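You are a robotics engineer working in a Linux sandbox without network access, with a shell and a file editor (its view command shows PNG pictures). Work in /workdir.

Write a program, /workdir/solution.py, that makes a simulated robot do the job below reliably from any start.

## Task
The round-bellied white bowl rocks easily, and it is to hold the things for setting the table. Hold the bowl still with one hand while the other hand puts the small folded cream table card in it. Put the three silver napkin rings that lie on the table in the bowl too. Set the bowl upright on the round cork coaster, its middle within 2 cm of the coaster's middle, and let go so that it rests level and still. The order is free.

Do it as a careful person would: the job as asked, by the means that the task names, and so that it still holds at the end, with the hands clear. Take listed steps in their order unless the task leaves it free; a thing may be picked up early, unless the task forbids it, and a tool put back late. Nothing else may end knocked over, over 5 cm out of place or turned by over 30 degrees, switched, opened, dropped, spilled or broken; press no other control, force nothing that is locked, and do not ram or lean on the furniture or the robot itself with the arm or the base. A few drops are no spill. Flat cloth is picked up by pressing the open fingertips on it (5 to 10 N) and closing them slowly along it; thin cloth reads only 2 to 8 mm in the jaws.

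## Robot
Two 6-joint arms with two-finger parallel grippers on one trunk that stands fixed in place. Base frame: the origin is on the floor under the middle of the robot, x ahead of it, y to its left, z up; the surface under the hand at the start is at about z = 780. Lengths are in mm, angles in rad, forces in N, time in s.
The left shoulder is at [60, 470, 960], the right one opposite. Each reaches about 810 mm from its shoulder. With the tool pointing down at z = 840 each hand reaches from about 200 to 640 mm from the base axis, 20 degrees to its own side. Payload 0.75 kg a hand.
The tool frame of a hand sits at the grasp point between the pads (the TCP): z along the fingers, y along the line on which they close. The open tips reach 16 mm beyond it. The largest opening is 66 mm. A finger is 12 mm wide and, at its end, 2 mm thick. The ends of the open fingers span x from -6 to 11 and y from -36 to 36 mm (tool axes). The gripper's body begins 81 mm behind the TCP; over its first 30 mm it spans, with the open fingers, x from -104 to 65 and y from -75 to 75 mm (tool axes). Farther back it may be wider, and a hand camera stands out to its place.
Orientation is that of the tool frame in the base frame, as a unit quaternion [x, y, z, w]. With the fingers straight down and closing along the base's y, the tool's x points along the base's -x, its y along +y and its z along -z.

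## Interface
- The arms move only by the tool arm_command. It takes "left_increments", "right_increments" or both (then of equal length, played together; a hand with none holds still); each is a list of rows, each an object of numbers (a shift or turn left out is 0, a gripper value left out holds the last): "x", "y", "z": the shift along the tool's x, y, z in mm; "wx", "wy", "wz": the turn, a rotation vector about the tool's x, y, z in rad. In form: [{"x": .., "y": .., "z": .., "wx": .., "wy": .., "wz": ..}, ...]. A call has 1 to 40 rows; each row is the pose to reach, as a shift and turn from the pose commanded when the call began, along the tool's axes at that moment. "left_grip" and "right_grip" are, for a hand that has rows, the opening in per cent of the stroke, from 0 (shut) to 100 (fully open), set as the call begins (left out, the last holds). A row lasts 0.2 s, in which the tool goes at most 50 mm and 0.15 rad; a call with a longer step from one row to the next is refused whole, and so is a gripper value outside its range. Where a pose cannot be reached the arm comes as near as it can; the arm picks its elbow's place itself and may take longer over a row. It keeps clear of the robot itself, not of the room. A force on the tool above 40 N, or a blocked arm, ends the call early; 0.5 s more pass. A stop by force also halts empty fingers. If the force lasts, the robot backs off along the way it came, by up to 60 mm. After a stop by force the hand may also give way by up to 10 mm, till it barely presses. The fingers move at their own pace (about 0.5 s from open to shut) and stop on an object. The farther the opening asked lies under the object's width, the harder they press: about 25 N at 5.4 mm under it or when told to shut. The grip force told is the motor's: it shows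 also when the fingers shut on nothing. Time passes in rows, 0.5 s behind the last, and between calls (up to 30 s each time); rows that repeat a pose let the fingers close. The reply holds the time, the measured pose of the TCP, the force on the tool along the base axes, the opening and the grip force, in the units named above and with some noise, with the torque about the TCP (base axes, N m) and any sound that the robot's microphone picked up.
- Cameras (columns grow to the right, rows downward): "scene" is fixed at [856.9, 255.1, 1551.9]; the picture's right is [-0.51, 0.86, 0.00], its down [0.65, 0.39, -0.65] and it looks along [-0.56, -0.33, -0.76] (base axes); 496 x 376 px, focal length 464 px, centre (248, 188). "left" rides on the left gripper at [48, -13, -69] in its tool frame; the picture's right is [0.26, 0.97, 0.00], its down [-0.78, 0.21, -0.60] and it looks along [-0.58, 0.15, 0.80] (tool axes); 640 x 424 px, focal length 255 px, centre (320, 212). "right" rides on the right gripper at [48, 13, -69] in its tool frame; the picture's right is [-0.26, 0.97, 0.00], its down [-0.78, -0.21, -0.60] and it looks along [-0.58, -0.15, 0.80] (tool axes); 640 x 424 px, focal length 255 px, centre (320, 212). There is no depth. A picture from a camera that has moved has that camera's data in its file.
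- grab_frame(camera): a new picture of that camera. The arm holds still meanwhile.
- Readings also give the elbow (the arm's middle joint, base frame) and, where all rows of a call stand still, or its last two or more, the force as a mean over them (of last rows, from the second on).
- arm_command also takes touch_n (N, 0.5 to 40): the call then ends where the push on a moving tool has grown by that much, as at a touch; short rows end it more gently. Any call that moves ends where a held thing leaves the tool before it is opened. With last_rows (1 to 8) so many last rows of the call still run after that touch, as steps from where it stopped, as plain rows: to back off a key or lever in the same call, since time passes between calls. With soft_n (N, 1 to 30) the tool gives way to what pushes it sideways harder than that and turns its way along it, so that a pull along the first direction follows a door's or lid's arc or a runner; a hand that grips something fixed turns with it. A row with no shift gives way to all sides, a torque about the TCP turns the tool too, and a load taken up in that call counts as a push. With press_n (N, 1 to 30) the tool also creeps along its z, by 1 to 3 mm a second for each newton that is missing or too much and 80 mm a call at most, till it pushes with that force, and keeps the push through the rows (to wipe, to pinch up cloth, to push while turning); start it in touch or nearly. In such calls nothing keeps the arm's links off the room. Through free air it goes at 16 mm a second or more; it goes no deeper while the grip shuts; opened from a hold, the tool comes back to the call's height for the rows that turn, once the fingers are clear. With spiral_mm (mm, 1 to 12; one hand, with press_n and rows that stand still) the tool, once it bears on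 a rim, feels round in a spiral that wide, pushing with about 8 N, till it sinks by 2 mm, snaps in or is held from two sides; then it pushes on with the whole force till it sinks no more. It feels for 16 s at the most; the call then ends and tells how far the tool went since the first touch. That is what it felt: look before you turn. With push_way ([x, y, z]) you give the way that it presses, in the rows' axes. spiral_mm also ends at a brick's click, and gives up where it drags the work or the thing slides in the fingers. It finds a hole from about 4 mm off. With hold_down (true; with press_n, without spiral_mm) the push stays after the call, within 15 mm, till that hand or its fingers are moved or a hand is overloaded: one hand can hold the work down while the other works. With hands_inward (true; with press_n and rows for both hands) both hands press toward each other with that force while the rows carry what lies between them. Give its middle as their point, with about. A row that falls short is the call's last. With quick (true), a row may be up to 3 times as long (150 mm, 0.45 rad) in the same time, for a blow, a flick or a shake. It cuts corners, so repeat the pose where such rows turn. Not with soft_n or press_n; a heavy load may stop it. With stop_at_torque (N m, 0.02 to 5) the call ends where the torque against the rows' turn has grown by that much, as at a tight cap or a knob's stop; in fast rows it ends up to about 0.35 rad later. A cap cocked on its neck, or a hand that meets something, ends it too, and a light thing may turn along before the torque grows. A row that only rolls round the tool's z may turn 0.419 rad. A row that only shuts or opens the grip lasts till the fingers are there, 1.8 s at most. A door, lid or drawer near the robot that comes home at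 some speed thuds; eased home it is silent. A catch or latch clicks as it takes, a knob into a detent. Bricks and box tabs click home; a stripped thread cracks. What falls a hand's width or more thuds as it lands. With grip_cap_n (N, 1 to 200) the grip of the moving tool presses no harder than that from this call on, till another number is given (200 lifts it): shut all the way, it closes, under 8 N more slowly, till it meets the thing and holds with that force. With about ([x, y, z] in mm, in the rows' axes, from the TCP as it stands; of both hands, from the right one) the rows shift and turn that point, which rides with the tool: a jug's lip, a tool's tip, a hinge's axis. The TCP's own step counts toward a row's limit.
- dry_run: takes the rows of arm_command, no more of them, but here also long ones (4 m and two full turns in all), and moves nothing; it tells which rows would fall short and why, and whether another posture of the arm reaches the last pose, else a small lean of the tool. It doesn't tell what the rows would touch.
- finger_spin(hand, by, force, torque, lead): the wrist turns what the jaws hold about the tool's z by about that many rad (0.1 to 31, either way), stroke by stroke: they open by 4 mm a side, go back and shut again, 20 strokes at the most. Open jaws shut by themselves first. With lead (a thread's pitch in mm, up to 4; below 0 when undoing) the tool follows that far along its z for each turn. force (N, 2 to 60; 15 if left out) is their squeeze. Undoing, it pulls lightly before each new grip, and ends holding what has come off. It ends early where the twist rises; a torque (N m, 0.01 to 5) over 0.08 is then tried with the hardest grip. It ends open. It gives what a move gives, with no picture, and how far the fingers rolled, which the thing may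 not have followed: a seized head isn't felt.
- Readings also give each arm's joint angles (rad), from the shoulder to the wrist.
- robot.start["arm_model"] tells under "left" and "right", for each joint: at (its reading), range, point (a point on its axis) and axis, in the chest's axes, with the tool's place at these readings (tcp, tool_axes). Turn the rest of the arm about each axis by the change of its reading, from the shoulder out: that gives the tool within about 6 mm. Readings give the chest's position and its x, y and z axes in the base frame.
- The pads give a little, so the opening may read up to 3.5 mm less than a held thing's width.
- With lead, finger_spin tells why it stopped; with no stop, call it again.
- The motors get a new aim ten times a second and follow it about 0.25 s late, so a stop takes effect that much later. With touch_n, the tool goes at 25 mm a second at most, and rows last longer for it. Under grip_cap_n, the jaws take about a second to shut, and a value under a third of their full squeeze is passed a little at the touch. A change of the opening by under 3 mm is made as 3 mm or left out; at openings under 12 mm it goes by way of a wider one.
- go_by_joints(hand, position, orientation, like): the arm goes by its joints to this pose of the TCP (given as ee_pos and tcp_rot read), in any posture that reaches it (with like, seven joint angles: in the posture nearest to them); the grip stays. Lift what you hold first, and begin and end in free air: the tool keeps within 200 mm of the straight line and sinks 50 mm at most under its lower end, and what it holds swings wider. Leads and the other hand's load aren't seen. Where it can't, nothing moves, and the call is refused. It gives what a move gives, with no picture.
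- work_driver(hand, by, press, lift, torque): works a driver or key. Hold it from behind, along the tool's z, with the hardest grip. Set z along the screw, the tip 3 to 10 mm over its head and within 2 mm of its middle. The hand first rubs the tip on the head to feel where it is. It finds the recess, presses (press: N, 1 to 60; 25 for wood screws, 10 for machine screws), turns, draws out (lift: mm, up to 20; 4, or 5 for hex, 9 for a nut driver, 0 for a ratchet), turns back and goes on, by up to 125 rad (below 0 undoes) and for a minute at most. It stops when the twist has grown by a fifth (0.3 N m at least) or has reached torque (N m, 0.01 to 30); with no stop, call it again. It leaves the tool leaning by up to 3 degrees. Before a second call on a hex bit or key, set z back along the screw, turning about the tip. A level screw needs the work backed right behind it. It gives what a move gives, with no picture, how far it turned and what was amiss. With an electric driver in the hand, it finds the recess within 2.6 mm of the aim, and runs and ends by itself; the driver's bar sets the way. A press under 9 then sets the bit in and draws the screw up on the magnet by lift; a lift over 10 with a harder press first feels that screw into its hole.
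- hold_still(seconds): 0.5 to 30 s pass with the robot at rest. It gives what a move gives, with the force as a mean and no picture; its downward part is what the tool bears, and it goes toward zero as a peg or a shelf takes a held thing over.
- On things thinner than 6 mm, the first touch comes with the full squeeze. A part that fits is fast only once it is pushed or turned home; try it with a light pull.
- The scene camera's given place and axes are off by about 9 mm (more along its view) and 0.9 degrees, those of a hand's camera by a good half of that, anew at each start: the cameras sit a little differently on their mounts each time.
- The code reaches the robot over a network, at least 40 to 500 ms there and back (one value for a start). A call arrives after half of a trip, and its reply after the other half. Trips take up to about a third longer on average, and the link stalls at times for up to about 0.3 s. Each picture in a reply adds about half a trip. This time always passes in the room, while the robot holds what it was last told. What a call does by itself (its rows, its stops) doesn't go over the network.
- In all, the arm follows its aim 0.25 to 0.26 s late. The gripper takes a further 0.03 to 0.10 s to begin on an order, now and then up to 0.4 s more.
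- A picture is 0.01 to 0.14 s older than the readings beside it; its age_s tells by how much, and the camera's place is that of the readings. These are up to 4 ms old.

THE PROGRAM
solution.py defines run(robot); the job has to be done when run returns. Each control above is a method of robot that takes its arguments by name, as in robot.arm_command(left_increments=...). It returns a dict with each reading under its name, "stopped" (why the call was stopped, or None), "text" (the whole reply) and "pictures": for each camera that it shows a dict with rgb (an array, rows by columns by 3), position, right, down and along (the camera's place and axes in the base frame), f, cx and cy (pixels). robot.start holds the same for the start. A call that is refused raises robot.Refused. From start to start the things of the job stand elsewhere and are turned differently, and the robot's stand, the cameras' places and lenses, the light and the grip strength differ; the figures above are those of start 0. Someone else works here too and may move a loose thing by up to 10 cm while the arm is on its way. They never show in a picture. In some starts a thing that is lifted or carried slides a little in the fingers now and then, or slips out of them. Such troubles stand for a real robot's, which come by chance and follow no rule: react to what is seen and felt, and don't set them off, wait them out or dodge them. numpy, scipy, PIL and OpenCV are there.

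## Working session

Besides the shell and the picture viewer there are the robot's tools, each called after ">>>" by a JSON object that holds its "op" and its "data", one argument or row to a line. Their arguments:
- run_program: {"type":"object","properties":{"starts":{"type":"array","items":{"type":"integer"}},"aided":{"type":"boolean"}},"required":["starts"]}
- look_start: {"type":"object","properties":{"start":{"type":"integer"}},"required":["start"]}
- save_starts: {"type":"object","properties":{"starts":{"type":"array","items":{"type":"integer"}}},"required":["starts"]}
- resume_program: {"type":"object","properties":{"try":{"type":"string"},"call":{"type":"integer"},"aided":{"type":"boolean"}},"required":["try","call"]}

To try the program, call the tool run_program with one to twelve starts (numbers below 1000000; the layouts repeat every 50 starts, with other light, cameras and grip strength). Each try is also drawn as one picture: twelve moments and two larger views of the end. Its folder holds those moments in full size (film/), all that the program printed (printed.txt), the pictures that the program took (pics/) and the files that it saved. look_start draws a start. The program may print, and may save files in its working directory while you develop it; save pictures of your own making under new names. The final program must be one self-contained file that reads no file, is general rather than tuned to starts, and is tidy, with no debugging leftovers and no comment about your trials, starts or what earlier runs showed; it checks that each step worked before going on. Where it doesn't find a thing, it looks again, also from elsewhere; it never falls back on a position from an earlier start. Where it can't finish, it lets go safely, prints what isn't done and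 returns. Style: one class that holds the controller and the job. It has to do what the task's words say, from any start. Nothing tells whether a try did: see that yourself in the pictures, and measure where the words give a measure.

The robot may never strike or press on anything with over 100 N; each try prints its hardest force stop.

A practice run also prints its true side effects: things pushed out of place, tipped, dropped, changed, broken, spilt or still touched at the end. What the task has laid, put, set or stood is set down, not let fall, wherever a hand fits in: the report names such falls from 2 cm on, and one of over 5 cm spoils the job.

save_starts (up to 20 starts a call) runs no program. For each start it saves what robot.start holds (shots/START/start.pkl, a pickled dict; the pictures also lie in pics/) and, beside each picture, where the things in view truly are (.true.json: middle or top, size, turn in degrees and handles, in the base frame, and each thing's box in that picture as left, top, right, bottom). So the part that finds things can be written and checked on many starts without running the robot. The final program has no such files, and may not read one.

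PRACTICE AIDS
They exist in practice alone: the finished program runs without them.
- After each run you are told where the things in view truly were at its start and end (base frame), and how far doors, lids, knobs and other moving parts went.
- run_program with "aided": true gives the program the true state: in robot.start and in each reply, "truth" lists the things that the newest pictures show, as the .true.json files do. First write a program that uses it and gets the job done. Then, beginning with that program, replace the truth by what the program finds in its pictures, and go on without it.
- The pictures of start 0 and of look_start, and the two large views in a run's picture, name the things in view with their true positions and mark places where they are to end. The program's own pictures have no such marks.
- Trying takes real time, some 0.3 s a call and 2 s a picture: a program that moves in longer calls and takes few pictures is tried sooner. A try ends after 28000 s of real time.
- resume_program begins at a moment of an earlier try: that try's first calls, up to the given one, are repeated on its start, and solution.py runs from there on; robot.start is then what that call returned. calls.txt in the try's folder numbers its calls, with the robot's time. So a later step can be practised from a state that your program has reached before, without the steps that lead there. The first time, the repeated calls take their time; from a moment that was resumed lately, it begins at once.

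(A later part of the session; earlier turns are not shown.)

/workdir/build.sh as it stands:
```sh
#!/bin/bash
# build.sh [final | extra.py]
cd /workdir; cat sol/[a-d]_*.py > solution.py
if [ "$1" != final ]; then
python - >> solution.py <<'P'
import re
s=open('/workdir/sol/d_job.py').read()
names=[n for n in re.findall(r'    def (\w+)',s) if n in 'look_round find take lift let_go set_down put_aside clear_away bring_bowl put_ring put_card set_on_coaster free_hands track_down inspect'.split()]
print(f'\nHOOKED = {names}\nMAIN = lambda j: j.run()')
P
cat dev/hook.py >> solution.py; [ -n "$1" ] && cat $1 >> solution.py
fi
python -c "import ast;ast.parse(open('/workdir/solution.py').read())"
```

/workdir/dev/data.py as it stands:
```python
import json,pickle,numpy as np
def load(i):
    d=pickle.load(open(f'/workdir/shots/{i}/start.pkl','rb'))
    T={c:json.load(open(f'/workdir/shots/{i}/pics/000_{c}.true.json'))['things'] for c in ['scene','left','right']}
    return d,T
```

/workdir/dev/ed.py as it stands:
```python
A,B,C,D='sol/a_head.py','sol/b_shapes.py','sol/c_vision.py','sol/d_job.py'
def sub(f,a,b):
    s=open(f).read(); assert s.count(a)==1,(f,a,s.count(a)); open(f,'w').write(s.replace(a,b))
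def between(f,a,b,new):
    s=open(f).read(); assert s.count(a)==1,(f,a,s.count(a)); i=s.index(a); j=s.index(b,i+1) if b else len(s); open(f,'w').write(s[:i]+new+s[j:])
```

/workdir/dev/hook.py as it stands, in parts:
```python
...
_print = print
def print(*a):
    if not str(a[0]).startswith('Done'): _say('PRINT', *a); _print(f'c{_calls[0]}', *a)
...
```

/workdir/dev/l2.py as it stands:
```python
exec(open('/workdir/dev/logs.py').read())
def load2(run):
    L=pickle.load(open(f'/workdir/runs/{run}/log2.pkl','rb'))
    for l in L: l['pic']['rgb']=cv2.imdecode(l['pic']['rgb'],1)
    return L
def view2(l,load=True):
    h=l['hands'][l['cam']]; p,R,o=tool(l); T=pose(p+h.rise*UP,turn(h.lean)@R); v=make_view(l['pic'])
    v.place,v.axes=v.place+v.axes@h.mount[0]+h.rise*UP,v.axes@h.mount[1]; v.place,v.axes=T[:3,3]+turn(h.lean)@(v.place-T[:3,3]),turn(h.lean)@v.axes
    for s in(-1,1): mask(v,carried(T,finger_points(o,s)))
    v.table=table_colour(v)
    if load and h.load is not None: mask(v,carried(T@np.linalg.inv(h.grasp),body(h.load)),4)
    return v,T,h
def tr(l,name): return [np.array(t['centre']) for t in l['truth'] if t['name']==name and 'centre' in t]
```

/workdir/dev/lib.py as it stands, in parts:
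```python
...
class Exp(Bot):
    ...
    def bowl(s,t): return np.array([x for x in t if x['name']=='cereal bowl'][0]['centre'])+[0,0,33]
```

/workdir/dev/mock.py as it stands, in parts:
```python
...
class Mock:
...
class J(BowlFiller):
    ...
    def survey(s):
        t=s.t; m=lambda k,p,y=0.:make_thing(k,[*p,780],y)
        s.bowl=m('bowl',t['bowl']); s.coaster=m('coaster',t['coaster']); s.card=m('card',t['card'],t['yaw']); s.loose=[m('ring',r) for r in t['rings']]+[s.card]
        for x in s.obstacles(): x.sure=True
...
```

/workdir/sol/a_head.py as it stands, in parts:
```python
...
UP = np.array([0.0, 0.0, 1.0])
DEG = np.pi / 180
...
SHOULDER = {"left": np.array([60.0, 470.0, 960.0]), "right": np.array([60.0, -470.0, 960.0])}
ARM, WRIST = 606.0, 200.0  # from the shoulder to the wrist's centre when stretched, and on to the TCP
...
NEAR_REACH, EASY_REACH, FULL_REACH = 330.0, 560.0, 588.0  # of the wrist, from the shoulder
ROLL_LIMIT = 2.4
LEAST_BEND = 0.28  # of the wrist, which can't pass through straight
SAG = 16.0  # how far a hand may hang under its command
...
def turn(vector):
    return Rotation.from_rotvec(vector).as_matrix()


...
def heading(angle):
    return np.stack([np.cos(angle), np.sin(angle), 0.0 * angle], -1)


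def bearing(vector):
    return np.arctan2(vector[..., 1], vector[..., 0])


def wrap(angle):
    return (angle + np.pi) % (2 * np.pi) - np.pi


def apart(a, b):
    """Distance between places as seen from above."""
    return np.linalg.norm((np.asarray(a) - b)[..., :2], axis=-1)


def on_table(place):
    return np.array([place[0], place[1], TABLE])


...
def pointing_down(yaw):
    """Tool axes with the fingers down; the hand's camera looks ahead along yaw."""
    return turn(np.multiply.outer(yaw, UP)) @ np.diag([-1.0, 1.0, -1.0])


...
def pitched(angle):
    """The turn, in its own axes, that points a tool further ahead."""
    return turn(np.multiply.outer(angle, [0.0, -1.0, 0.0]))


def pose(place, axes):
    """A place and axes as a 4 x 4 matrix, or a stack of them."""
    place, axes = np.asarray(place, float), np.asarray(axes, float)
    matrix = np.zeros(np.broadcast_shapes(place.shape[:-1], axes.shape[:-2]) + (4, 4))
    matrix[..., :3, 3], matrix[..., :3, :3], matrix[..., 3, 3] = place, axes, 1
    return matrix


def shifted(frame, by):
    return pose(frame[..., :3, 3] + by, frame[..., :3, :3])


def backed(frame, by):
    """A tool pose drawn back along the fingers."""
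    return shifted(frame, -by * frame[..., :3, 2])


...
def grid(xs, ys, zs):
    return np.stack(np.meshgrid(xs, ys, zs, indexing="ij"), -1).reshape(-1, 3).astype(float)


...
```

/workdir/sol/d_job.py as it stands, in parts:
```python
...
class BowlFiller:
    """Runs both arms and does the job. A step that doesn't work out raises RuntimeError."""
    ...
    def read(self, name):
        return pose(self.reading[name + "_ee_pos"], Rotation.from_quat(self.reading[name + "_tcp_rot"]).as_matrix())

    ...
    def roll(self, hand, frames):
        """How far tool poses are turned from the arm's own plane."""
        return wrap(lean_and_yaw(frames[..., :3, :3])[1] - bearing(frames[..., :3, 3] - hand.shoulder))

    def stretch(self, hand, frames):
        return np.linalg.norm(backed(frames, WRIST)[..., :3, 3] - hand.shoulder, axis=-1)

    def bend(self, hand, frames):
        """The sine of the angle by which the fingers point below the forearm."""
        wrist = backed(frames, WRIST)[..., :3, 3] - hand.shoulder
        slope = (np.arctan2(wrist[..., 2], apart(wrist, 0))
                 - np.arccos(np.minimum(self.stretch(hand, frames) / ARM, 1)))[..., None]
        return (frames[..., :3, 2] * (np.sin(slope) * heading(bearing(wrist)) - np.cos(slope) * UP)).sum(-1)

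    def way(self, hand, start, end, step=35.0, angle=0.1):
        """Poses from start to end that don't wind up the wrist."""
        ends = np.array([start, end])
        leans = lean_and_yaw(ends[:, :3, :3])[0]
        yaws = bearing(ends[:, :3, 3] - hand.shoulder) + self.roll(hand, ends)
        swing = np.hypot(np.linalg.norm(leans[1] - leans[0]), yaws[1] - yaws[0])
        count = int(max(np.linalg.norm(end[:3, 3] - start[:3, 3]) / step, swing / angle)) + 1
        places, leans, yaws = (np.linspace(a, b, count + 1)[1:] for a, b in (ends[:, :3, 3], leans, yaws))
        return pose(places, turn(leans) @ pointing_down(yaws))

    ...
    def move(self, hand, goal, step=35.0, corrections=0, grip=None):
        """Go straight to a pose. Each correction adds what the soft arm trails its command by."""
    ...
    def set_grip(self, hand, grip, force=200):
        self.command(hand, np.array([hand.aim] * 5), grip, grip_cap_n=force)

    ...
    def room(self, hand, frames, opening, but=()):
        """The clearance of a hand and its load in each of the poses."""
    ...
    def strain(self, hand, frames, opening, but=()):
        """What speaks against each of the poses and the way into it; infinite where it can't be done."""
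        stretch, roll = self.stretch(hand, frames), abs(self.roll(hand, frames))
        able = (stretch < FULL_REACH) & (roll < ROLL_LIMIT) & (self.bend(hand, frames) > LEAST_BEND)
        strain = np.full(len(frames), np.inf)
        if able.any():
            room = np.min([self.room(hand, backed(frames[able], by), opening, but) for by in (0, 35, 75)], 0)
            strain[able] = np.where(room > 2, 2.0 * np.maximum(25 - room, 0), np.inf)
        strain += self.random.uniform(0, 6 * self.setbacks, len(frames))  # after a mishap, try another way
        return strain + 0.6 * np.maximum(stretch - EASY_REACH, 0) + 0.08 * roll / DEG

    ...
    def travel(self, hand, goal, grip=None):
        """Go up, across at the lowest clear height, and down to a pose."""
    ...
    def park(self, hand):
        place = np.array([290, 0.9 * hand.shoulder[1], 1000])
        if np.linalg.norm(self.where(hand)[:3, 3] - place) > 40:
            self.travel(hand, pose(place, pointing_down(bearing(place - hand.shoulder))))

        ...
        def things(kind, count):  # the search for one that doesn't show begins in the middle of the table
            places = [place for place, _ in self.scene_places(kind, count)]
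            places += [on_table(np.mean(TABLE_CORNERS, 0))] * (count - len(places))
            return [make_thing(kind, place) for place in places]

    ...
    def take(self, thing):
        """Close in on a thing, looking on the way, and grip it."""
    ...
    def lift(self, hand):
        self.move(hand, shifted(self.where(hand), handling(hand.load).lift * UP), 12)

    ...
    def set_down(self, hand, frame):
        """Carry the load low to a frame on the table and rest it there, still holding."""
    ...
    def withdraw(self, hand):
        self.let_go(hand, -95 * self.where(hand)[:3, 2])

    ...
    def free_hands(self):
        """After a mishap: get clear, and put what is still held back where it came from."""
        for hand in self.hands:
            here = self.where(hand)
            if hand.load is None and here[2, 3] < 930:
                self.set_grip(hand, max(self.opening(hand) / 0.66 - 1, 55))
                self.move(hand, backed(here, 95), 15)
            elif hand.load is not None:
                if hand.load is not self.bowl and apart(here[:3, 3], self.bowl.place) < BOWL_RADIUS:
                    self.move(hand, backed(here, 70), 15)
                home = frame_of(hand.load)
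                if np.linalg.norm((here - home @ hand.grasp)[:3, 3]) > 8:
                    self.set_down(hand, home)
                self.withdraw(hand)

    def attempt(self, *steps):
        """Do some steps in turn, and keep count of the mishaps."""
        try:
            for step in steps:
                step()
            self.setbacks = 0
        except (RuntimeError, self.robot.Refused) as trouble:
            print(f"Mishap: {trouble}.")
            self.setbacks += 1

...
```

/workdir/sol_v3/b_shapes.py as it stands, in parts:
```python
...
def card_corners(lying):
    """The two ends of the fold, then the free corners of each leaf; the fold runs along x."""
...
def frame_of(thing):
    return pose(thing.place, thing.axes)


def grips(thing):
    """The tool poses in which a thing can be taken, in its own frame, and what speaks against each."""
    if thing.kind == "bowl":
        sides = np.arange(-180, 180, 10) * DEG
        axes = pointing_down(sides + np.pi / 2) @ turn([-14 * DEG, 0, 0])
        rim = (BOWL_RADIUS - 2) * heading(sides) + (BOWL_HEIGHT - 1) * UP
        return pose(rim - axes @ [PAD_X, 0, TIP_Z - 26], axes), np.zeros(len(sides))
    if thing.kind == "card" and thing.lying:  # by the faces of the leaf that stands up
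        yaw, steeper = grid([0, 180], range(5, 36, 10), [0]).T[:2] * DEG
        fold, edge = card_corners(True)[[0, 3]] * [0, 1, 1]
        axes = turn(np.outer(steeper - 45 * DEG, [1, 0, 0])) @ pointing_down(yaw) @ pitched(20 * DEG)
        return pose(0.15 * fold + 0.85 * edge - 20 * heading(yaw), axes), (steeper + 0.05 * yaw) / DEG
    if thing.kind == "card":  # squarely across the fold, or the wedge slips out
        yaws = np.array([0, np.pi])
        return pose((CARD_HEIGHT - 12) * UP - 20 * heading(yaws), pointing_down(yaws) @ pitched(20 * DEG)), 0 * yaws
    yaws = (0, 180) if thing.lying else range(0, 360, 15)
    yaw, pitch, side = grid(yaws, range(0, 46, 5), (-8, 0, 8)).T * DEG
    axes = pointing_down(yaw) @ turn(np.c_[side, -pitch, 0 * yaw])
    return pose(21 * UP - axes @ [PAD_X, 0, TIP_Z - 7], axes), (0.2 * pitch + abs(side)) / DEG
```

```bash
cd /workdir && awk '$0 ~ /c119 PRINT/{f=1} f' runs/031_start52/trace.txt | cut -c8-260 | sed 's/F \[[^]]*\]//; s/  */ /g; s/left hand out of reach, approached as far as the arm can//' | head -70
```

```text
c119 PRINT Mishap: the card slipped out of the left hand.
c119 free_hands
c120 cmd l 5 [333. 48. 916.] o 35.9 
c121 cmd l 8 [386. 102. 962.] o 35.9 
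c121 set_down right
c122 cmd r 5 [382. -86. 902.] o 9.9 
c123 cmd r 2 [373. -90. 906.] o 9.9 
c124 cmd r 3 [375. -88. 883.] o 9.9 
c125 cmd r 4 [375. -88. 856.] o 9.9 
c126 cmd r 5 [375. -87. 840.] o 9.9 
c127 cmd r 2 [374. -87. 837.] o 10.1 
c128 TRUE before bowl bowl [338. -21. 814.] tilt 0 ring[ 23. 25. 819.]t27 ring[ -5. -11. 802.]t0 ring[-24. 15. 817.]t52
c128 let_go right
c129 cmd r 5 [372. -86. 833.] o 27.9 
c130 cmd r 8 [ 375. -108. 910.] o 27.9 
c131 TRUE after bowl [338. -21. 814.] tilt 0 ring[ 23. 25. 819.]t27 ring[ -5. -11. 802.]t0 ring[-24. 15. 817.]t52
c131 track_down card[309. 21.]
c131 look_round bowl[347. -23.]
c132 cmd l 13 [291. 422. 997.] o 35.9 
c133 cmd r 8 [326. -58. 997.] o 65.9 
c134 seek #40 bowl 135 q1.00 s0.97 [341. -33. 780.] d [ -6. -11. -0.] tilt [1. 0.] 1.0s
c134 seek #40 card 45 q0.26 s1.00 [338. 40. 793.] d [29. 19. 13.] tilt [0. 0.] 0.1s
c134 shows_card False
c134 find card[309. 21.]
c134 look_round card[309. 21.]
c135 cmd r 12 [ 292. -421. 1000.] o 65.9 
c136 cmd l 12 [290. 59. 990.] o 65.9 
c137 seek #41 card 135 q0.27 s1.00 [340. 114. 780.] d [31. 93. 0.] tilt [ 2. -0.] 0.7s
c137 seek #41 cardL 135 q0.55 s1.00 [350. 96. 785.] d [40. 75. 5.] tilt [-0. -0.] 1.2s
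c137 clear_away card[351. 96.]
c137 take card[351. 96.]
c138 cmd l 20 [390. 102. 928.] o 38.0 
c139 cmd l 3 [401. 82. 896.] o 38.0 
c140 seek #42 cardL 35 q0.55 s0.95 [350. 98. 775.] d [-1. 2. -5.] tilt [ 0. -1.] 0.1s
c141 cmd l 5 [385. 93. 829.] o 38.0 
c142 seek #43 cardL 15 q0.60 s0.82 [352. 98. 782.] d [-1. -1. 2.] tilt [-0. 0.] 0.0s
c143 cmd l 3 [372. 94. 817.] o 38.0 
c144 cmd l 5 [372. 92. 826.] o 5.7 
c144 lift left
c145 cmd l 4 [370. 95. 842.] o 0.2 stopped in row 4 (left hand): the held thing left the tool; the commanded pose is now the measured one
c145 PRINT Mishap: the card slipped out of the left hand.
c145 free_hands
c146 cmd l 5 [370. 94. 842.] o 36.3 
c147 cmd l 7 [396. 89. 931.] o 36.3 
c147 track_down card[348. 102.]
c147 find card[348. 102.]
c147 look_round card[348. 102.]
c148 cmd l 21 [325. 134. 984.] o 65.9 
c149 seek #44 card 135 q0.50 s1.00 [357. 71. 778.] d [ 9. -31. -2.] tilt [1. 2.] 1.0s
c149 seek #44 cardL 135 q0.64 s1.00 [356. 81. 787.] d [ 8. -21. 7.] tilt [-1. 1.] 1.5s
c149 clear_away card[353. 78.]
c149 take card[353. 78.]
c150 cmd l 23 [396. 160. 915.] o 38.0 : row 22 (row 22: joint 6 at its end (1 is at the shoulder); short by 4.0 mm and 0.07 rad)
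c150 PRINT Mishap: the left hand stopped: out of reach.
c150 free_hands
c151 cmd l 5 [396. 160. 915.] o 38.0 
c152 cmd l 8 [418. 220. 968.] o 38.0 
c152 clear_away card[353. 78.]
c152 take card[353. 78.]
c153 cmd l 4 [411. 188. 945.] o 38.0 : row 2 (row 2: joint 6 at its end (1 is at the shoulder); short by 12.0 mm and 0.017 rad)
c153 PRINT Mishap: the left hand stopped: out of reach.
c153 free_hands
c153 clear_away card[353. 78.]
c153 take card[353. 78.]
c154 cmd l 3 [408. 180. 937.] o 38.0 : row 1 (row 1: joint 6 at its end (1 is at the shoulder); short by 13.0 mm and 0.017 rad)
c154 PRINT Mishap: the left hand stopped: out of reach.
c154 free_hands
c155 cmd l 5 [407. 180. 936.] o 38.0 
c156 cmd l 8 [428. 238. 987.] o 38.0 
c156 clear_away card[353. 78.]
```

```bash
cd /workdir && cat > /tmp/q.py <<'P'
exec(open('/workdir/dev/l2.py').read())
import glob
s=pickle.load(open('shots/0/start.pkl','rb')); print([j['range'] for j in s['arm_model']['left']['joints']] if 'joints' in s['arm_model']['left'] else s['arm_model']['left'])
R=[]
for run in glob.glob('runs/031_*')+glob.glob('runs/028_*'):
    for l in pickle.load(open(run+'/log2.pkl','rb')):
        r=l['r']
        for h in('left','right'):
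            T=pose(r[h+'_ee_pos'],Rotation.from_quat(r[h+'_tcp_rot']).as_matrix()); w=backed(T,200)[:3,3]-SHOULDER[h]
            sl=np.arctan2(w[2],apart(w,0))-np.arccos(min(np.linalg.norm(w)/606,1)); f=np.cos(sl)*heading(bearing(w))+np.sin(sl)*UP
            R.append((np.arccos(f@T[:3,2]),*r[h+'_joint angles'],np.linalg.norm(w)))
R=np.array(R); print(np.percentile(R[:,0]-R[:,6],[0,50,100]).round(2),R.min(0).round(2),R.max(0).round(2),sep='\n')
P
python /tmp/q.py
```

```text
{'at': [1.0451, 0.21153, 0.0, 1.20201, 0.00105, 1.73817, 1.04371], 'range': [[-3.05433, 3.05433], [-1.81514, 1.22173], [0.0, 0.0], [0.03491, 3.10669], [-3.05433, 3.05433], [-1.8326, 2.19911], [-3.05433, 3.05433]], 'point': [[60.0, 470.0, -48.0], [60.0, 470.0, 0.0], [60.0, 470.0, 0.0], [120.8, 365.1, 280.8], [220.0, 194.3, 312.1], [269.5, 108.8, 327.8], [268.9, 109.7, 223.0]], 'axis': [[0.0, 0.0, -1.0], [0.865, 0.5018, 0.0], [0.0, 0.0, 0.0], [0.865, 0.5018, 0.0], [-0.4956, 0.8543, -0.1565], [0.8651, 0.5016, -0.0011], [0.0061, -0.0083, 0.9999]], 'slides': [False, False, False, False, False, False, False], 'tcp': [268.4, 110.5, 128.0], 'tool_axes': [[-1.0, 0.0007, 0.0053], [0.0008, 1.0, 0.0083], [-0.0053, 0.0083, -1.0]]}
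[-0.  0.  0.]
[  0.4  -0.7  -0.7   0.    0.5  -0.9   0.3  -2.7 226. ]
[  1.9   1.2   1.1   0.    2.6   1.    1.9   2.3 597.6]
```

```bash
cd /workdir && cat > /tmp/e4.py <<'P'
exec(open('/workdir/dev/ed.py').read())
between(D,'''        """The sine of the angle by which''','''    def way(''','''        """The angle by which the fingers point below the forearm."""
        wrist = backed(frames, WRIST)[..., :3, 3] - hand.shoulder
        forearm = (np.arctan2(wrist[..., 2], apart(wrist, 0))
                   - np.arccos(np.minimum(self.stretch(hand, frames) / ARM, 1)))
        fingers = frames[..., :3, 2]
        return wrap(forearm - np.arctan2(fingers[..., 2], (fingers * heading(bearing(wrist))).sum(-1)))

''')
sub(D,'''        able = (stretch < FULL_REACH) & (roll < ROLL_LIMIT) & (self.bend(hand, frames) > LEAST_BEND)
''','''        able = ((stretch < FULL_REACH) & (roll < ROLL_LIMIT) & (self.bend(hand, frames) > LEAST_BEND)
                & (self.bend(hand, backed(frames, 115)) < MOST_BEND))
''')
sub(A,"LEAST_BEND = 0.28  # of the wrist, which can't pass through straight","LEAST_BEND, MOST_BEND = 0.29, 2.1  # of the wrist, which can't pass through straight")
sub(B,"range(5, 36, 10)","range(5, 21, 5)")
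between(D,'''                home = frame_of(hand.load)
''','''    def attempt''','''                home = frame_of(hand.load)
                if here[2, 3] > (home @ hand.grasp)[2, 3] + 8:
                    self.set_down(hand, home)
                hand.load.sure = False
                self.withdraw(hand)

''')
P
python /tmp/e4.py; cat > dev/t12.py <<'P'
import sys; sys.path.insert(0,'/workdir/dev')
from mock import *
r=Mock(); j=J(r); r.job=j; j.t=things(28); j.survey(); j.bowl.place=np.array([360,-20,780.]); j.slots=[]
c=j.card; j.loose=[c]; c.lying=True
def f(v): return '.' if not np.isfinite(v) else str(min(9,int(v/10)))
for P in([280,100],[320,120],[350,100],[320,200],[420,100],[460,20],[400,200],[460,180]):
    c.place=np.array([*P,780.]); s=['','']
    for y in range(-180,180,10):
        c.axes=turn(y*DEG*UP); F,d=grips(c)
        for k,h in enumerate(j.hands): s[k]+=f((d+j.strain(h,frame_of(c)@F,38,[c])).min())
    print(P,*s)
P
python dev/t12.py;  python dev/mock.py "range(40)" | cut -d'|' -f2 | paste - - - - 
```

```text
[280, 100] .....651000003....2233.............. ....................................
[320, 120] 7...6310000000....22233777....777..6 7.......................766........7
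[350, 100] ......210000001...3223336.....4545.. .......................75......756..
[320, 200] 322221100000000....22337777....77..6 63357.......................742357..
[420, 100] ........210000012..222233....346.... ....................................
[460, 20] ..........54344....2222235.......... .................................522
[400, 200] 2345422210000000....22322112....1112 ....................................
[460, 180] 4543....221100001...22222113...21122 ....................................
 96 6 clear_aw 585 0.48 put_asid	 85 24 set_on_c 589 0.62 inspect	 84 26 set_on_c 585 0.64 put_ring	 97 23 put_asid 586 0.47 put_asid
 84 16 set_on_c 571 0.38 put_ring	 98 27 put_ring 586 0.41 put_ring	 98 25 put_ring 571 0.56 put_asid	 96 21 put_asid 573 0.27 put_ring
 97 27 put_ring 577 0.51 put_ring	 97 20 put_ring 587 0.52 put_asid	 84 13 put_ring 584 0.63 put_ring	 96 25 put_ring 571 0.41 put_asid
 98 29 put_asid 583 0.58 put_asid	 98 17 put_card 585 0.55 put_card	 96 14 clear_aw 585 0.39 put_asid	 110 18 put_asid 585 0.38 put_asid
 85 14 put_ring 574 0.41 put_ring	 84 19 put_card 582 0.54 put_card	 97 24 put_ring 586 0.52 put_asid	 84 24 put_ring 584 0.64 put_ring
 83 22 put_card 587 0.45 put_card	 98 19 put_ring 580 0.34 put_ring	 83 28 put_ring 586 0.51 put_ring	 84 25 put_ring 571 0.61 put_ring
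 107 9 put_asid 585 0.24 put_asid	 98 26 put_ring 585 0.47 put_ring	 96 27 put_ring 577 0.39 put_asid	 84 28 put_ring 585 0.47 put_ring
 108 14 put_ring 580 0.29 put_asid	 110 31 put_ring 585 0.41 put_ring	 106 19 put_ring 586 0.29 put_asid	 84 22 put_card 586 0.51 put_card
 84 27 put_ring 586 0.58 inspect	 107 26 put_ring 585 0.39 put_asid	 118 20 put_asid 586 0.29 put_asid	 98 25 put_ring 584 0.36 put_asid
 96 4 clear_aw 585 0.4 put_asid	 109 15 clear_aw 586 0.33 put_asid	 84 24 put_ring 586 0.59 set_on_c	 96 23 clear_aw 582 0.43 put_asid
```

```bash
cd /workdir && cat > dev/x_lie.py <<'P'
_S=SimpleNamespace(done=False)
def _cardtruth(j):
    t=[t for t in j.robot.grab_frame(camera='scene')['truth'] if t['name']=='table card']
    return f"{np.array(t[0]['centre'])} y{t[0]['yaw']:.0f} t{t[0]['tilt']}" if t else 'unseen'
_pc=BowlFiller.put_card
def _pc2(s):
    if _S.done: return _pc(s)
    rng=np.random.default_rng(int(abs(s.robot.start['left_ee_pos'][2])*10))
    h=s.take(s.card); s.lift(h)
    for _ in range(500):
        F=pose([rng.uniform(330,430),rng.uniform(130,200),855],pointing_down(rng.uniform(-3.1,3.1))@turn([rng.choice([-1,1])*78*DEG,0,0]))
        if s.strain(h,F[None],50)[0]<35 and .5<s.bend(h,F)<1.9: break
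    s.travel(h,shifted(F,40*UP)); s.move(h,F); _S.done=True
    h.load=None; s.set_grip(h,80); s.move(h,shifted(F,70*UP)); s.card.place=on_table(F[:3,3]); s.card.sure=False; s.park(h)
    _print('dropped at ->',_cardtruth(s))
BowlFiller.put_card=_pc2
P
./build.sh dev/x_lie.py
```

```text
(no output)
```

>>> {"op": "run_program", "data": {
  "starts": [51,52,60,69,72,73],
  "aided": true
}}

```text
start 51: the program ran to its end; ended at 257 s after 176 calls; force stops 0; side effects: none; picture: runs/032_start51/film.png
truly, at the start (base frame, mm): cereal bowl middle [518.0, -103.0, 814.0], turned -125.0 degrees; table card middle [351.0, 98.0, 808.0], turned -166.0 degrees; bowl top [518.0, -103.0, 788.0], turned -125.0 degrees; napkin ring middle [451.0, 77.0, 794.0], turned 135.0 degrees; napkin ring middle [455.0, 279.0, 794.0], turned -114.0 degrees; napkin ring middle [459.0, 208.0, 794.0], turned -85.0 degrees; coaster top [530.0, -354.0, 786.0], turned 175.0 degrees; coaster middle [530.0, -354.0, 783.0], turned 175.0 degrees
truly, at the end (base frame, mm): cereal bowl middle [529.0, -356.0, 820.0], turned -152.0 degrees; table card middle [519.0, -348.0, 845.0], turned -131.0 degrees; bowl top [529.0, -356.0, 794.0], turned -152.0 degrees; napkin ring middle [564.0, -357.0, 830.0], turned 118.0 degrees; napkin ring middle [527.0, -391.0, 827.0], turned -165.0 degrees; napkin ring middle [522.0, -346.0, 808.0], turned -49.0 degrees; coaster top [530.0, -354.0, 786.0], turned 175.0 degrees; coaster middle [530.0, -354.0, 783.0], turned 175.0 degrees
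truly, parts that move: lighter gas slider slides from 0 (shut) to 12 (open) mm: 0 at the start, 0 to 0 on the way, 0 at the end
dropped at -> [400. 157. 791.] y-34 t112

start 52: the program ran to its end; ended at 359 s after 228 calls; force stops 0; side effects: none; picture: runs/032_start52/film.png
truly, at the start (base frame, mm): cereal bowl middle [427.0, -31.0, 814.0], turned -30.0 degrees; table card middle [281.0, 140.0, 808.0], turned 15.0 degrees; bowl top [427.0, -31.0, 788.0], turned -30.0 degrees; napkin ring middle [413.0, 209.0, 794.0], turned -51.0 degrees; napkin ring middle [305.0, 357.0, 794.0], turned 121.0 degrees; napkin ring middle [520.0, 177.0, 794.0], turned 33.0 degrees; coaster top [512.0, -292.0, 786.0], turned 55.0 degrees; coaster middle [512.0, -292.0, 783.0], turned 55.0 degrees; medium white pumpkin middle [645.0, 465.0, 833.0], turned -172.0 degrees; dark carved bookend middle [739.0, 174.0, 878.0], turned -180.0 degrees
truly, at the end (base frame, mm): cereal bowl middle [346.0, -7.0, 814.0], turned -16.0 degrees; table card middle [407.0, 192.0, 791.0], turned 123.0 degrees; bowl top [346.0, -7.0, 788.0], turned -16.0 degrees; napkin ring middle [378.0, -21.0, 819.0], turned -37.0 degrees; napkin ring middle [335.0, -6.0, 802.0], turned 175.0 degrees; napkin ring middle [353.0, 20.0, 816.0], turned -35.0 degrees; coaster top [512.0, -292.0, 786.0], turned 55.0 degrees; coaster middle [512.0, -292.0, 783.0], turned 55.0 degrees; medium white pumpkin middle [645.0, 465.0, 833.0], turned -172.0 degrees; green candle lighter middle [675.0, -627.0, 790.0], turned 0.0 degrees
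truly, parts that move: lighter gas slider slides from 0 (shut) to 12 (open) mm: 0 at the start, 0 to 0 on the way, 0 at the end; lighter trigger slides from 0 (shut) to 9 (open) mm: -0 at the start, -0 to -0 on the way, -0 at the end
c20 Mishap: the bowl is not where it was.
dropped at -> [407. 192. 791.] y123 t112
c130 Mishap: no hand can get at the card.
c143 Mishap: no hand can get at the card.
c156 Mishap: no hand can get at the card.
c169 Mishap: no hand can get at the card.
c183 Mishap: no hand can get at the card.
c196 Mishap: no hand can get at the card.
c209 Mishap: no hand can get at the card.
c223 Mishap: no hand can get at the card.
c228 Not done: a card is not in the bowl; the bowl was not seen on the middle of the coaster.

start 60: the program ran to its end; ended at 263 s after 161 calls; force stops 0; side effects: none; picture: runs/032_start60/film.png
truly, at the start (base frame, mm): cereal bowl middle [505.0, -23.0, 814.0], turned -96.0 degrees; table card middle [451.0, 169.0, 808.0], turned 27.0 degrees; bowl top [505.0, -23.0, 788.0], turned -96.0 degrees; napkin ring middle [571.0, 121.0, 794.0], turned -130.0 degrees; napkin ring middle [275.0, 352.0, 794.0], turned -42.0 degrees; napkin ring middle [280.0, 219.0, 794.0], turned 89.0 degrees; coaster top [502.0, -321.0, 786.0], turned 83.0 degrees; coaster middle [502.0, -321.0, 783.0], turned 83.0 degrees; dark carved bookend middle [739.0, 174.0, 878.0], turned -180.0 degrees; glue-stained coverless book middle [741.0, -60.0, 860.0], turned 0.0 degrees; tall coverless book middle [743.0, -28.0, 864.0], turned 0.0 degrees; thin coverless book middle [743.0, -89.0, 865.0], turned 0.0 degrees; short pale coverless book middle [743.0, 1.0, 854.0], turned 0.0 degrees; medium white pumpkin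 middle [645.0, 465.0, 833.0], turned -172.0 degrees; short tan coverless book middle [742.0, 34.0, 853.0], turned 0.0 degrees
truly, at the end (base frame, mm): cereal bowl middle [507.0, -319.0, 820.0], turned -95.0 degrees; table card middle [494.0, -317.0, 845.0], turned -93.0 degrees; bowl top [507.0, -319.0, 794.0], turned -95.0 degrees; napkin ring middle [533.0, -294.0, 830.0], turned 85.0 degrees; napkin ring middle [530.0, -345.0, 827.0], turned 61.0 degrees; coaster top [502.0, -321.0, 786.0], turned 83.0 degrees; coaster middle [502.0, -321.0, 783.0], turned 83.0 degrees; lighter gas slider middle [589.0, -621.0, 802.0], slid to 0.0 (shut 0.0, open 12.0); green candle lighter middle [675.0, -627.0, 790.0], turned 0.0 degrees
truly, parts that move: lighter gas slider slides from 0 (shut) to 12 (open) mm: 0 at the start, 0 to 0 on the way, 0 at the end; lighter trigger slides from 0 (shut) to 9 (open) mm: -0 at the start, -0 to -0 on the way, -0 at the end
dropped at -> [397. 183. 791.] y-29 t112

start 69: the program ran to its end; ended at 243 s after 160 calls; force stops 0; side effects: none; picture: runs/032_start69/film.png
truly, at the start (base frame, mm): cereal bowl middle [440.0, -88.0, 814.0], turned -87.0 degrees; table card middle [270.0, 224.0, 808.0], turned 19.0 degrees; bowl top [440.0, -88.0, 788.0], turned -87.0 degrees; napkin ring middle [565.0, 68.0, 794.0], turned 150.0 degrees; napkin ring middle [304.0, 307.0, 794.0], turned 20.0 degrees; napkin ring middle [439.0, 202.0, 794.0], turned -52.0 degrees; coaster top [438.0, -301.0, 786.0], turned 91.0 degrees; medium white pumpkin middle [645.0, 465.0, 833.0], turned -172.0 degrees; dark carved bookend middle [739.0, 174.0, 878.0], turned -180.0 degrees; coaster middle [438.0, -301.0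, 783.0], turned 91.0 degrees; short tan coverless book middle [742.0, 34.0, 853.0], turned 0.0 degrees
truly, at the end (base frame, mm): cereal bowl middle [437.0, -302.0, 820.0], turned -107.0 degrees; table card middle [426.0, -304.0, 844.0], turned 107.0 degrees; bowl top [437.0, -302.0, 794.0], turned -107.0 degrees; napkin ring middle [451.0, -272.0, 825.0], turned 80.0 degrees; napkin ring middle [468.0, -318.0, 820.0], turned 59.0 degrees; napkin ring middle [421.0, -306.0, 815.0], turned -6.0 degrees; coaster top [438.0, -301.0, 786.0], turned 91.0 degrees; coaster middle [438.0, -301.0, 783.0], turned 91.0 degrees; green candle lighter middle [675.0, -627.0, 790.0], turned 0.0 degrees
truly, parts that move: lighter gas slider slides from 0 (shut) to 12 (open) mm: 0 at the start, 0 to 0 on the way, 0 at the end; lighter trigger slides from 0 (shut) to 9 (open) mm: -0 at the start, -0 to -0 on the way, -0 at the end
dropped at -> [395. 186. 791.] y142 t112

start 72: the program ran to its end; ended at 315 s after 215 calls; force stops 0; side effects: none; picture: runs/032_start72/film.png
truly, at the start (base frame, mm): cereal bowl middle [297.0, -38.0, 814.0], turned -93.0 degrees; table card middle [363.0, 120.0, 808.0], turned -113.0 degrees; bowl top [297.0, -38.0, 788.0], turned -93.0 degrees; napkin ring middle [403.0, 251.0, 794.0], turned -18.0 degrees; napkin ring middle [356.0, 323.0, 794.0], turned 91.0 degrees; napkin ring middle [521.0, 311.0, 794.0], turned -161.0 degrees; coaster top [292.0, -229.0, 786.0], turned -101.0 degrees; coaster middle [292.0, -229.0, 783.0], turned -101.0 degrees; thin coverless book middle [743.0, -89.0, 865.0], turned 0.0 degrees; glue-stained coverless book middle [741.0, -60.0, 860.0], turned 0.0 degrees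; tall coverless book middle [743.0, -28.0, 864.0], turned 0.0 degrees; short pale coverless book middle [743.0, 1.0, 854.0], turned 0.0 degrees; short tan coverless book middle [742.0, 34.0, 853.0], turned 0.0 degrees
truly, at the end (base frame, mm): cereal bowl middle [294.0, -223.0, 820.0], turned -159.0 degrees; table card middle [286.0, -218.0, 847.0], turned -130.0 degrees; bowl top [294.0, -223.0, 794.0], turned -159.0 degrees; napkin ring middle [285.0, -216.0, 808.0], turned 6.0 degrees; napkin ring middle [320.0, -248.0, 826.0], turned 75.0 degrees; napkin ring middle [310.0, -199.0, 823.0], turned 79.0 degrees; coaster top [293.0, -227.0, 786.0], turned -100.0 degrees; coaster middle [293.0, -227.0, 783.0], turned -100.0 degrees; lighter gas slider middle [589.0, -621.0, 802.0], slid to 0.0 (shut 0.0, open 12.0); green candle lighter middle [675.0, -627.0, 790.0], turned 0.0 degrees
truly, parts that move: lighter gas slider slides from 0 (shut) to 12 (open) mm: 0 at the start, 0 to 0 on the way, 0 at the end
dropped at -> [418. 171. 791.] y-49 t112
c144 Mishap: the bowl slid in the right hand.
c183 Mishap: the bowl slid in the right hand.

start 73: the program ran to its end; ended at 590 s after 420 calls; force stops 0; side effects: table card was let fall 3 cm into its place; picture: runs/032_start73/film.png
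truly, at the start (base frame, mm): cereal bowl middle [324.0, -204.0, 814.0], turned -104.0 degrees; table card middle [391.0, 147.0, 808.0], turned -113.0 degrees; bowl top [324.0, -204.0, 788.0], turned -104.0 degrees; napkin ring middle [509.0, -3.0, 794.0], turned -58.0 degrees; napkin ring middle [295.0, 198.0, 794.0], turned 21.0 degrees; napkin ring middle [486.0, 173.0, 794.0], turned 127.0 degrees; coaster top [503.0, -344.0, 786.0], turned 101.0 degrees; coaster middle [503.0, -344.0, 783.0], turned 101.0 degrees; thin coverless book middle [743.0, -139.0, 865.0], turned 0.0 degrees; glue-stained coverless book middle [741.0, -110.0, 860.0], turned 0.0 degrees; brown carved bookend middle [746.0, -273.0, 878.0], turned 0.0 degrees; tall coverless book middle [743.0, -78.0, 864.0], turned 0.0 degrees; short pale coverless book middle [743.0, -49.0, 854.0], turned 0.0 degrees
truly, at the end (base frame, mm): cereal bowl middle [355.0, -12.0, 814.0], turned -115.0 degrees; table card middle [333.0, 188.0, 791.0], turned -59.0 degrees; napkin ring middle [370.0, 25.0, 825.0], turned -71.0 degrees; napkin ring middle [343.0, -12.0, 802.0], turned 102.0 degrees; napkin ring middle [389.0, -22.0, 819.0], turned 156.0 degrees; coaster top [503.0, -344.0, 786.0], turned 101.0 degrees; coaster middle [503.0, -344.0, 783.0], turned 101.0 degrees; medium white pumpkin middle [645.0, 415.0, 833.0], turned -172.0 degrees
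truly, parts that move: lighter gas slider slides from 0 (shut) to 12 (open) mm: 0 at the start, 0 to 0 on the way, 0 at the end
c36 Mishap: the ring is not where it was.
dropped at -> [333. 188. 791.] y-59 t112
c128 Mishap: no hand can get at the card.
c141 Mishap: no hand can get at the card.
c154 Mishap: no hand can get at the card.
c167 Mishap: no hand can get at the card.
c180 Mishap: no hand can get at the card.
c210 Mishap: no hand can get at the card.
c223 Mishap: no hand can get at the card.
c236 Mishap: no hand can get at the card.
c250 Mishap: no hand can get at the card.
c264 Mishap: no hand can get at the card.
c277 Mishap: no hand can get at the card.
c291 Mishap: no hand can get at the card.
c320 Mishap: no hand can get at the card.
c334 Mishap: no hand can get at the card.
c347 Mishap: no hand can get at the card.
c360 Mishap: no hand can get at the card.
c373 Mishap: no hand can get at the card.
c387 Mishap: no hand can get at the card.
c401 Mishap: no hand can get at the card.
c415 Mishap: no hand can get at the card.
c420 Not done: a card is not in the bowl; the bowl was not seen on the middle of the coaster.
```

```bash
cd /workdir && grep -h "cardL 135" runs/032_start{52,73}/trace.txt | head -3 | cut -c1-120; cat > /tmp/e5.py <<'P'
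exec(open('/workdir/dev/ed.py').read())
between(B,'''        yaw, steeper = grid([0, 180]''','''    if thing.kind == "card":  # squarely''','''        yaw, steeper, pitch = grid([0, 180], range(5, 21, 5), (0, 10, 20, 30, 40)).T * DEG
        fold, edge = card_corners(True)[[0, 3]] * [0, 1, 1]
        axes = turn(np.outer(steeper - 45 * DEG, [1, 0, 0])) @ pointing_down(yaw) @ pitched(pitch)
        dislike = (steeper + 0.05 * yaw + abs(pitch - 20 * DEG)) / DEG
        return pose(0.15 * fold + 0.85 * edge - 20 * heading(yaw), axes), dislike
''')
P
python /tmp/e5.py; sed -i 's/for k,h in enumerate(j.hands)/for k,h in enumerate(j.hands[:1])/' dev/t12.py; cat >> dev/t12.py <<'P'
for P,y in(([407,192],123),([407,192],-57),([333,188],121),([333,188],-59),([400,200],25)):
    c.place=np.array([*P,780.]); c.axes=turn(y*DEG*UP); F=frame_of(c)@grips(c)[0][[10,12,14,30,32,34]]; h=j.left
    print(P,y,j.stretch(h,F),j.roll(h,F)/DEG,100*j.bend(h,F),100*j.bend(h,backed(F,115)),j.room(h,F,38,[c]))
P
python dev/t12.py
```

```text
  22.5 c 14     seek #6 cardL 135 q0.58 s1.00 [276. 146. 781.] d [7. 2. 1.] tilt [-1.  0.] 1.7s
 197.9 c122     seek #38 cardL 135 q0.65 s1.00 [398. 195. 776.] d [-13.   6.  -4.] tilt [-0. -1.] 1.5s
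 177.0 c119     seek #37 cardL 135 q0.63 s1.00 [334. 192. 774.] d [-17.   2.  -6.] tilt [0. 1.] 1.6s
[280, 100] ....7631000001223322334............9 
[320, 120] 78..43100000001123222337666667776666 
[350, 100] .....321000000112232233354443444457. 
[320, 200] 322221100000000122422334776677776653 
[420, 100] .......32100000112222223344333467... 
[460, 20] ........9543344...32222235.......... 
[400, 200] 234442221000000012232232211243221112 
[460, 180] 4443....2211000011232222211233221122 
[407, 192] 123 [444. 512. 574. 405. 337. 280.] [163. 169. 174. -18. -24. -30.] [ 85. 140. 196.  76.  19. -38.] [118. 180. 243. 112.  54. -12.] [34.  5.  0. 41. 34. 24.]
[407, 192] -57 [472. 411. 352. 507. 564. 612.] [-20. -14.  -9. 162. 156. 151.] [125.  79.  22. 132. 179. 239.] [162. 116.  67. 169. 232. 250.] [41. 34. 24. 41. 34. 24.]
[333, 188] 121 [404. 471. 531. 364. 295. 234.] [168. 174. 179. -13. -18. -24.] [ 83. 134. 181.  75.  19. -43.] [120. 172. 246. 115.  64.  -1.] [28. 10.  5. 10. -2. -3.]
[333, 188] -59 [412. 350. 290. 448. 507. 558.] [-15.  -9.  -3. 167. 161. 156.] [109.  63.   4. 114. 157. 198.] [146. 106.  60. 151. 201. 251.] [41. 34. 24. 41. 34. 24.]
[400, 200] 25 [333. 308. 310. 356. 404. 459.] [  66.   71.   77. -119. -125. -130.] [ 21.  -1. -12.  28.  66. 116.] [ 54.  30.  27.  59. 103. 156.] [41. 34. 24. 41. 34. 24.]
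```

```bash
cd /workdir; ./build.sh dev/x_lie.py
```

```text
(no output)
```

>>> {"op": "run_program", "data": {
  "starts": [52,73,54,70,81],
  "aided": true
}}

```text
start 52: the program ran to its end; ended at 285 s after 170 calls; force stops 0; side effects: none; picture: runs/033_start52/film.png
truly, at the start (base frame, mm): cereal bowl middle [427.0, -31.0, 814.0], turned -30.0 degrees; table card middle [281.0, 140.0, 808.0], turned 15.0 degrees; bowl top [427.0, -31.0, 788.0], turned -30.0 degrees; napkin ring middle [413.0, 209.0, 794.0], turned -51.0 degrees; napkin ring middle [305.0, 357.0, 794.0], turned 121.0 degrees; napkin ring middle [520.0, 177.0, 794.0], turned 33.0 degrees; coaster top [512.0, -292.0, 786.0], turned 55.0 degrees; coaster middle [512.0, -292.0, 783.0], turned 55.0 degrees; medium white pumpkin middle [645.0, 465.0, 833.0], turned -172.0 degrees; dark carved bookend middle [739.0, 174.0, 878.0], turned -180.0 degrees
truly, at the end (base frame, mm): cereal bowl middle [506.0, -292.0, 820.0], turned -68.0 degrees; table card middle [494.0, -288.0, 845.0], turned 69.0 degrees; bowl top [506.0, -292.0, 794.0], turned -68.0 degrees; napkin ring middle [524.0, -325.0, 829.0], turned -63.0 degrees; napkin ring middle [537.0, -277.0, 826.0], turned -81.0 degrees; coaster top [512.0, -292.0, 786.0], turned 55.0 degrees; coaster middle [512.0, -292.0, 783.0], turned 55.0 degrees; medium white pumpkin middle [645.0, 465.0, 833.0], turned -172.0 degrees; green candle lighter middle [675.0, -627.0, 790.0], turned 0.0 degrees
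truly, parts that move: lighter gas slider slides from 0 (shut) to 12 (open) mm: 0 at the start, 0 to 0 on the way, 0 at the end; lighter trigger slides from 0 (shut) to 9 (open) mm: -0 at the start, -0 to -0 on the way, -0 at the end
c20 Mishap: the bowl is not where it was.
dropped at -> [386. 189. 791.] y131 t112

start 73: the program ran to its end; ended at 258 s after 171 calls; force stops 0; side effects: none; picture: runs/033_start73/film.png
truly, at the start (base frame, mm): cereal bowl middle [324.0, -204.0, 814.0], turned -104.0 degrees; table card middle [391.0, 147.0, 808.0], turned -113.0 degrees; bowl top [324.0, -204.0, 788.0], turned -104.0 degrees; napkin ring middle [509.0, -3.0, 794.0], turned -58.0 degrees; napkin ring middle [295.0, 198.0, 794.0], turned 21.0 degrees; napkin ring middle [486.0, 173.0, 794.0], turned 127.0 degrees; coaster top [503.0, -344.0, 786.0], turned 101.0 degrees; coaster middle [503.0, -344.0, 783.0], turned 101.0 degrees; thin coverless book middle [743.0, -139.0, 865.0], turned 0.0 degrees; glue-stained coverless book middle [741.0, -110.0, 860.0], turned 0.0 degrees; brown carved bookend middle [746.0, -273.0, 878.0], turned 0.0 degrees; tall coverless book middle [743.0, -78.0, 864.0], turned 0.0 degrees; short pale coverless book middle [743.0, -49.0, 854.0], turned 0.0 degrees
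truly, at the end (base frame, mm): cereal bowl middle [501.0, -340.0, 820.0], turned -135.0 degrees; table card middle [490.0, -340.0, 847.0], turned -113.0 degrees; bowl top [501.0, -340.0, 794.0], turned -135.0 degrees; napkin ring middle [531.0, -317.0, 830.0], turned -83.0 degrees; napkin ring middle [522.0, -368.0, 828.0], turned 31.0 degrees; napkin ring middle [489.0, -339.0, 808.0], turned 143.0 degrees; coaster top [503.0, -344.0, 786.0], turned 101.0 degrees; coaster middle [503.0, -344.0, 783.0], turned 101.0 degrees
truly, parts that move: lighter gas slider slides from 0 (shut) to 12 (open) mm: 0 at the start, 0 to 0 on the way, 0 at the end
c18 Mishap: the bowl is not where it was.
dropped at -> [331. 190. 791.] y-53 t112

start 54: the program ran to its end; ended at 280 s after 183 calls; force stops 0; side effects: none; picture: runs/033_start54/film.png
truly, at the start (base frame, mm): cereal bowl middle [496.0, -108.0, 814.0], turned -152.0 degrees; table card middle [329.0, 149.0, 808.0], turned 178.0 degrees; bowl top [496.0, -108.0, 788.0], turned -152.0 degrees; napkin ring middle [616.0, 60.0, 794.0], turned 172.0 degrees; napkin ring middle [343.0, 271.0, 794.0], turned 176.0 degrees; napkin ring middle [431.0, 256.0, 794.0], turned -145.0 degrees; coaster top [572.0, -281.0, 786.0], turned -171.0 degrees; coaster middle [572.0, -281.0, 783.0], turned -171.0 degrees
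truly, at the end (base frame, mm): cereal bowl middle [572.0, -283.0, 820.0], turned 163.0 degrees; table card middle [566.0, -272.0, 846.0], turned 40.0 degrees; bowl top [572.0, -283.0, 794.0], turned 163.0 degrees; napkin ring middle [599.0, -273.0, 822.0], turned 41.0 degrees; napkin ring middle [576.0, -319.0, 822.0], turned 139.0 degrees; napkin ring middle [567.0, -271.0, 808.0], turned -144.0 degrees; coaster top [572.0, -281.0, 786.0], turned -171.0 degrees; coaster middle [572.0, -281.0, 783.0], turned -171.0 degrees; medium white pumpkin middle [695.0, 415.0, 833.0], turned -172.0 degrees
c38 Mishap: the ring is not where it was.
dropped at -> [345. 146. 791.] y115 t112
c154 Mishap: the bowl slipped out of the right hand.

start 70: the program ran to its end; ended at 350 s after 190 calls; force stops 0; side effects: none; picture: runs/033_start70/film.png
truly, at the start (base frame, mm): cereal bowl middle [357.0, -97.0, 814.0], turned 62.0 degrees; table card middle [293.0, 89.0, 808.0], turned 108.0 degrees; bowl top [357.0, -97.0, 788.0], turned 62.0 degrees; napkin ring middle [430.0, 87.0, 794.0], turned -95.0 degrees; napkin ring middle [313.0, 308.0, 794.0], turned -101.0 degrees; napkin ring middle [422.0, 228.0, 794.0], turned 100.0 degrees; coaster top [443.0, -344.0, 786.0], turned 155.0 degrees; coaster middle [443.0, -344.0, 783.0], turned 155.0 degrees
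truly, at the end (base frame, mm): cereal bowl middle [446.0, -342.0, 820.0], turned 38.0 degrees; table card middle [434.0, -343.0, 845.0], turned 95.0 degrees; bowl top [446.0, -342.0, 794.0], turned 38.0 degrees; napkin ring middle [467.0, -314.0, 829.0], turned -140.0 degrees; napkin ring middle [434.0, -343.0, 808.0], turned -69.0 degrees; napkin ring middle [474.0, -363.0, 826.0], turned 74.0 degrees; coaster top [443.0, -344.0, 786.0], turned 155.0 degrees; coaster middle [443.0, -344.0, 783.0], turned 155.0 degrees
truly, parts that move: lighter gas slider slides from 0 (shut) to 12 (open) mm: 0 at the start, 0 to 0 on the way, 0 at the end
c18 Mishap: the bowl is not where it was.
c109 Mishap: the card slipped out of the left hand.
dropped at -> [434. 241. 808.] y137 t0
c155 Mishap: the card slipped out of the left hand.

start 81: the program ran to its end; ended at 363 s after 245 calls; force stops 0; side effects: none; picture: runs/033_start81/film.png
truly, at the start (base frame, mm): cereal bowl middle [324.0, 1.0, 814.0], turned 73.0 degrees; table card middle [266.0, 155.0, 808.0], turned -100.0 degrees; bowl top [324.0, 1.0, 788.0], turned 73.0 degrees; napkin ring middle [360.0, 207.0, 794.0], turned -169.0 degrees; napkin ring middle [292.0, 311.0, 794.0], turned 106.0 degrees; napkin ring middle [504.0, 212.0, 794.0], turned 109.0 degrees; coaster top [496.0, -304.0, 786.0], turned 106.0 degrees; coaster middle [496.0, -304.0, 783.0], turned 106.0 degrees; medium white pumpkin middle [645.0, 515.0, 833.0], turned -172.0 degrees; dark carved bookend middle [739.0, 224.0, 878.0], turned -180.0 degrees; thin coverless book middle [743.0, -39.0, 865.0], turned 0.0 degrees; glue-stained coverless book middle [741.0, -10.0, 860.0], turned 0.0 degrees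; tall coverless book middle [743.0, 22.0, 864.0], turned 0.0 degrees
truly, at the end (base frame, mm): cereal bowl middle [502.0, -305.0, 820.0], turned 16.0 degrees; table card middle [489.0, -304.0, 846.0], turned -93.0 degrees; bowl top [502.0, -305.0, 794.0], turned 16.0 degrees; napkin ring middle [519.0, -335.0, 826.0], turned -160.0 degrees; napkin ring middle [534.0, -284.0, 830.0], turned 77.0 degrees; coaster top [496.0, -304.0, 786.0], turned 106.0 degrees; coaster middle [496.0, -304.0, 783.0], turned 106.0 degrees; lighter gas slider middle [589.0, -571.0, 802.0], slid to 0.0 (shut 0.0, open 12.0); green candle lighter middle [675.0, -577.0, 790.0], turned 0.0 degrees
truly, parts that move: lighter gas slider slides from 0 (shut) to 12 (open) mm: 0 at the start, 0 to 0 on the way, 0 at the end; lighter trigger slides from 0 (shut) to 9 (open) mm: -0 at the start, -0 to -0 on the way, -0 at the end
c102 Mishap: the card slipped out of the left hand.
dropped at -> [364. 109. 808.] y-36 t0
c169 Mishap: the card slipped out of the left hand.
```

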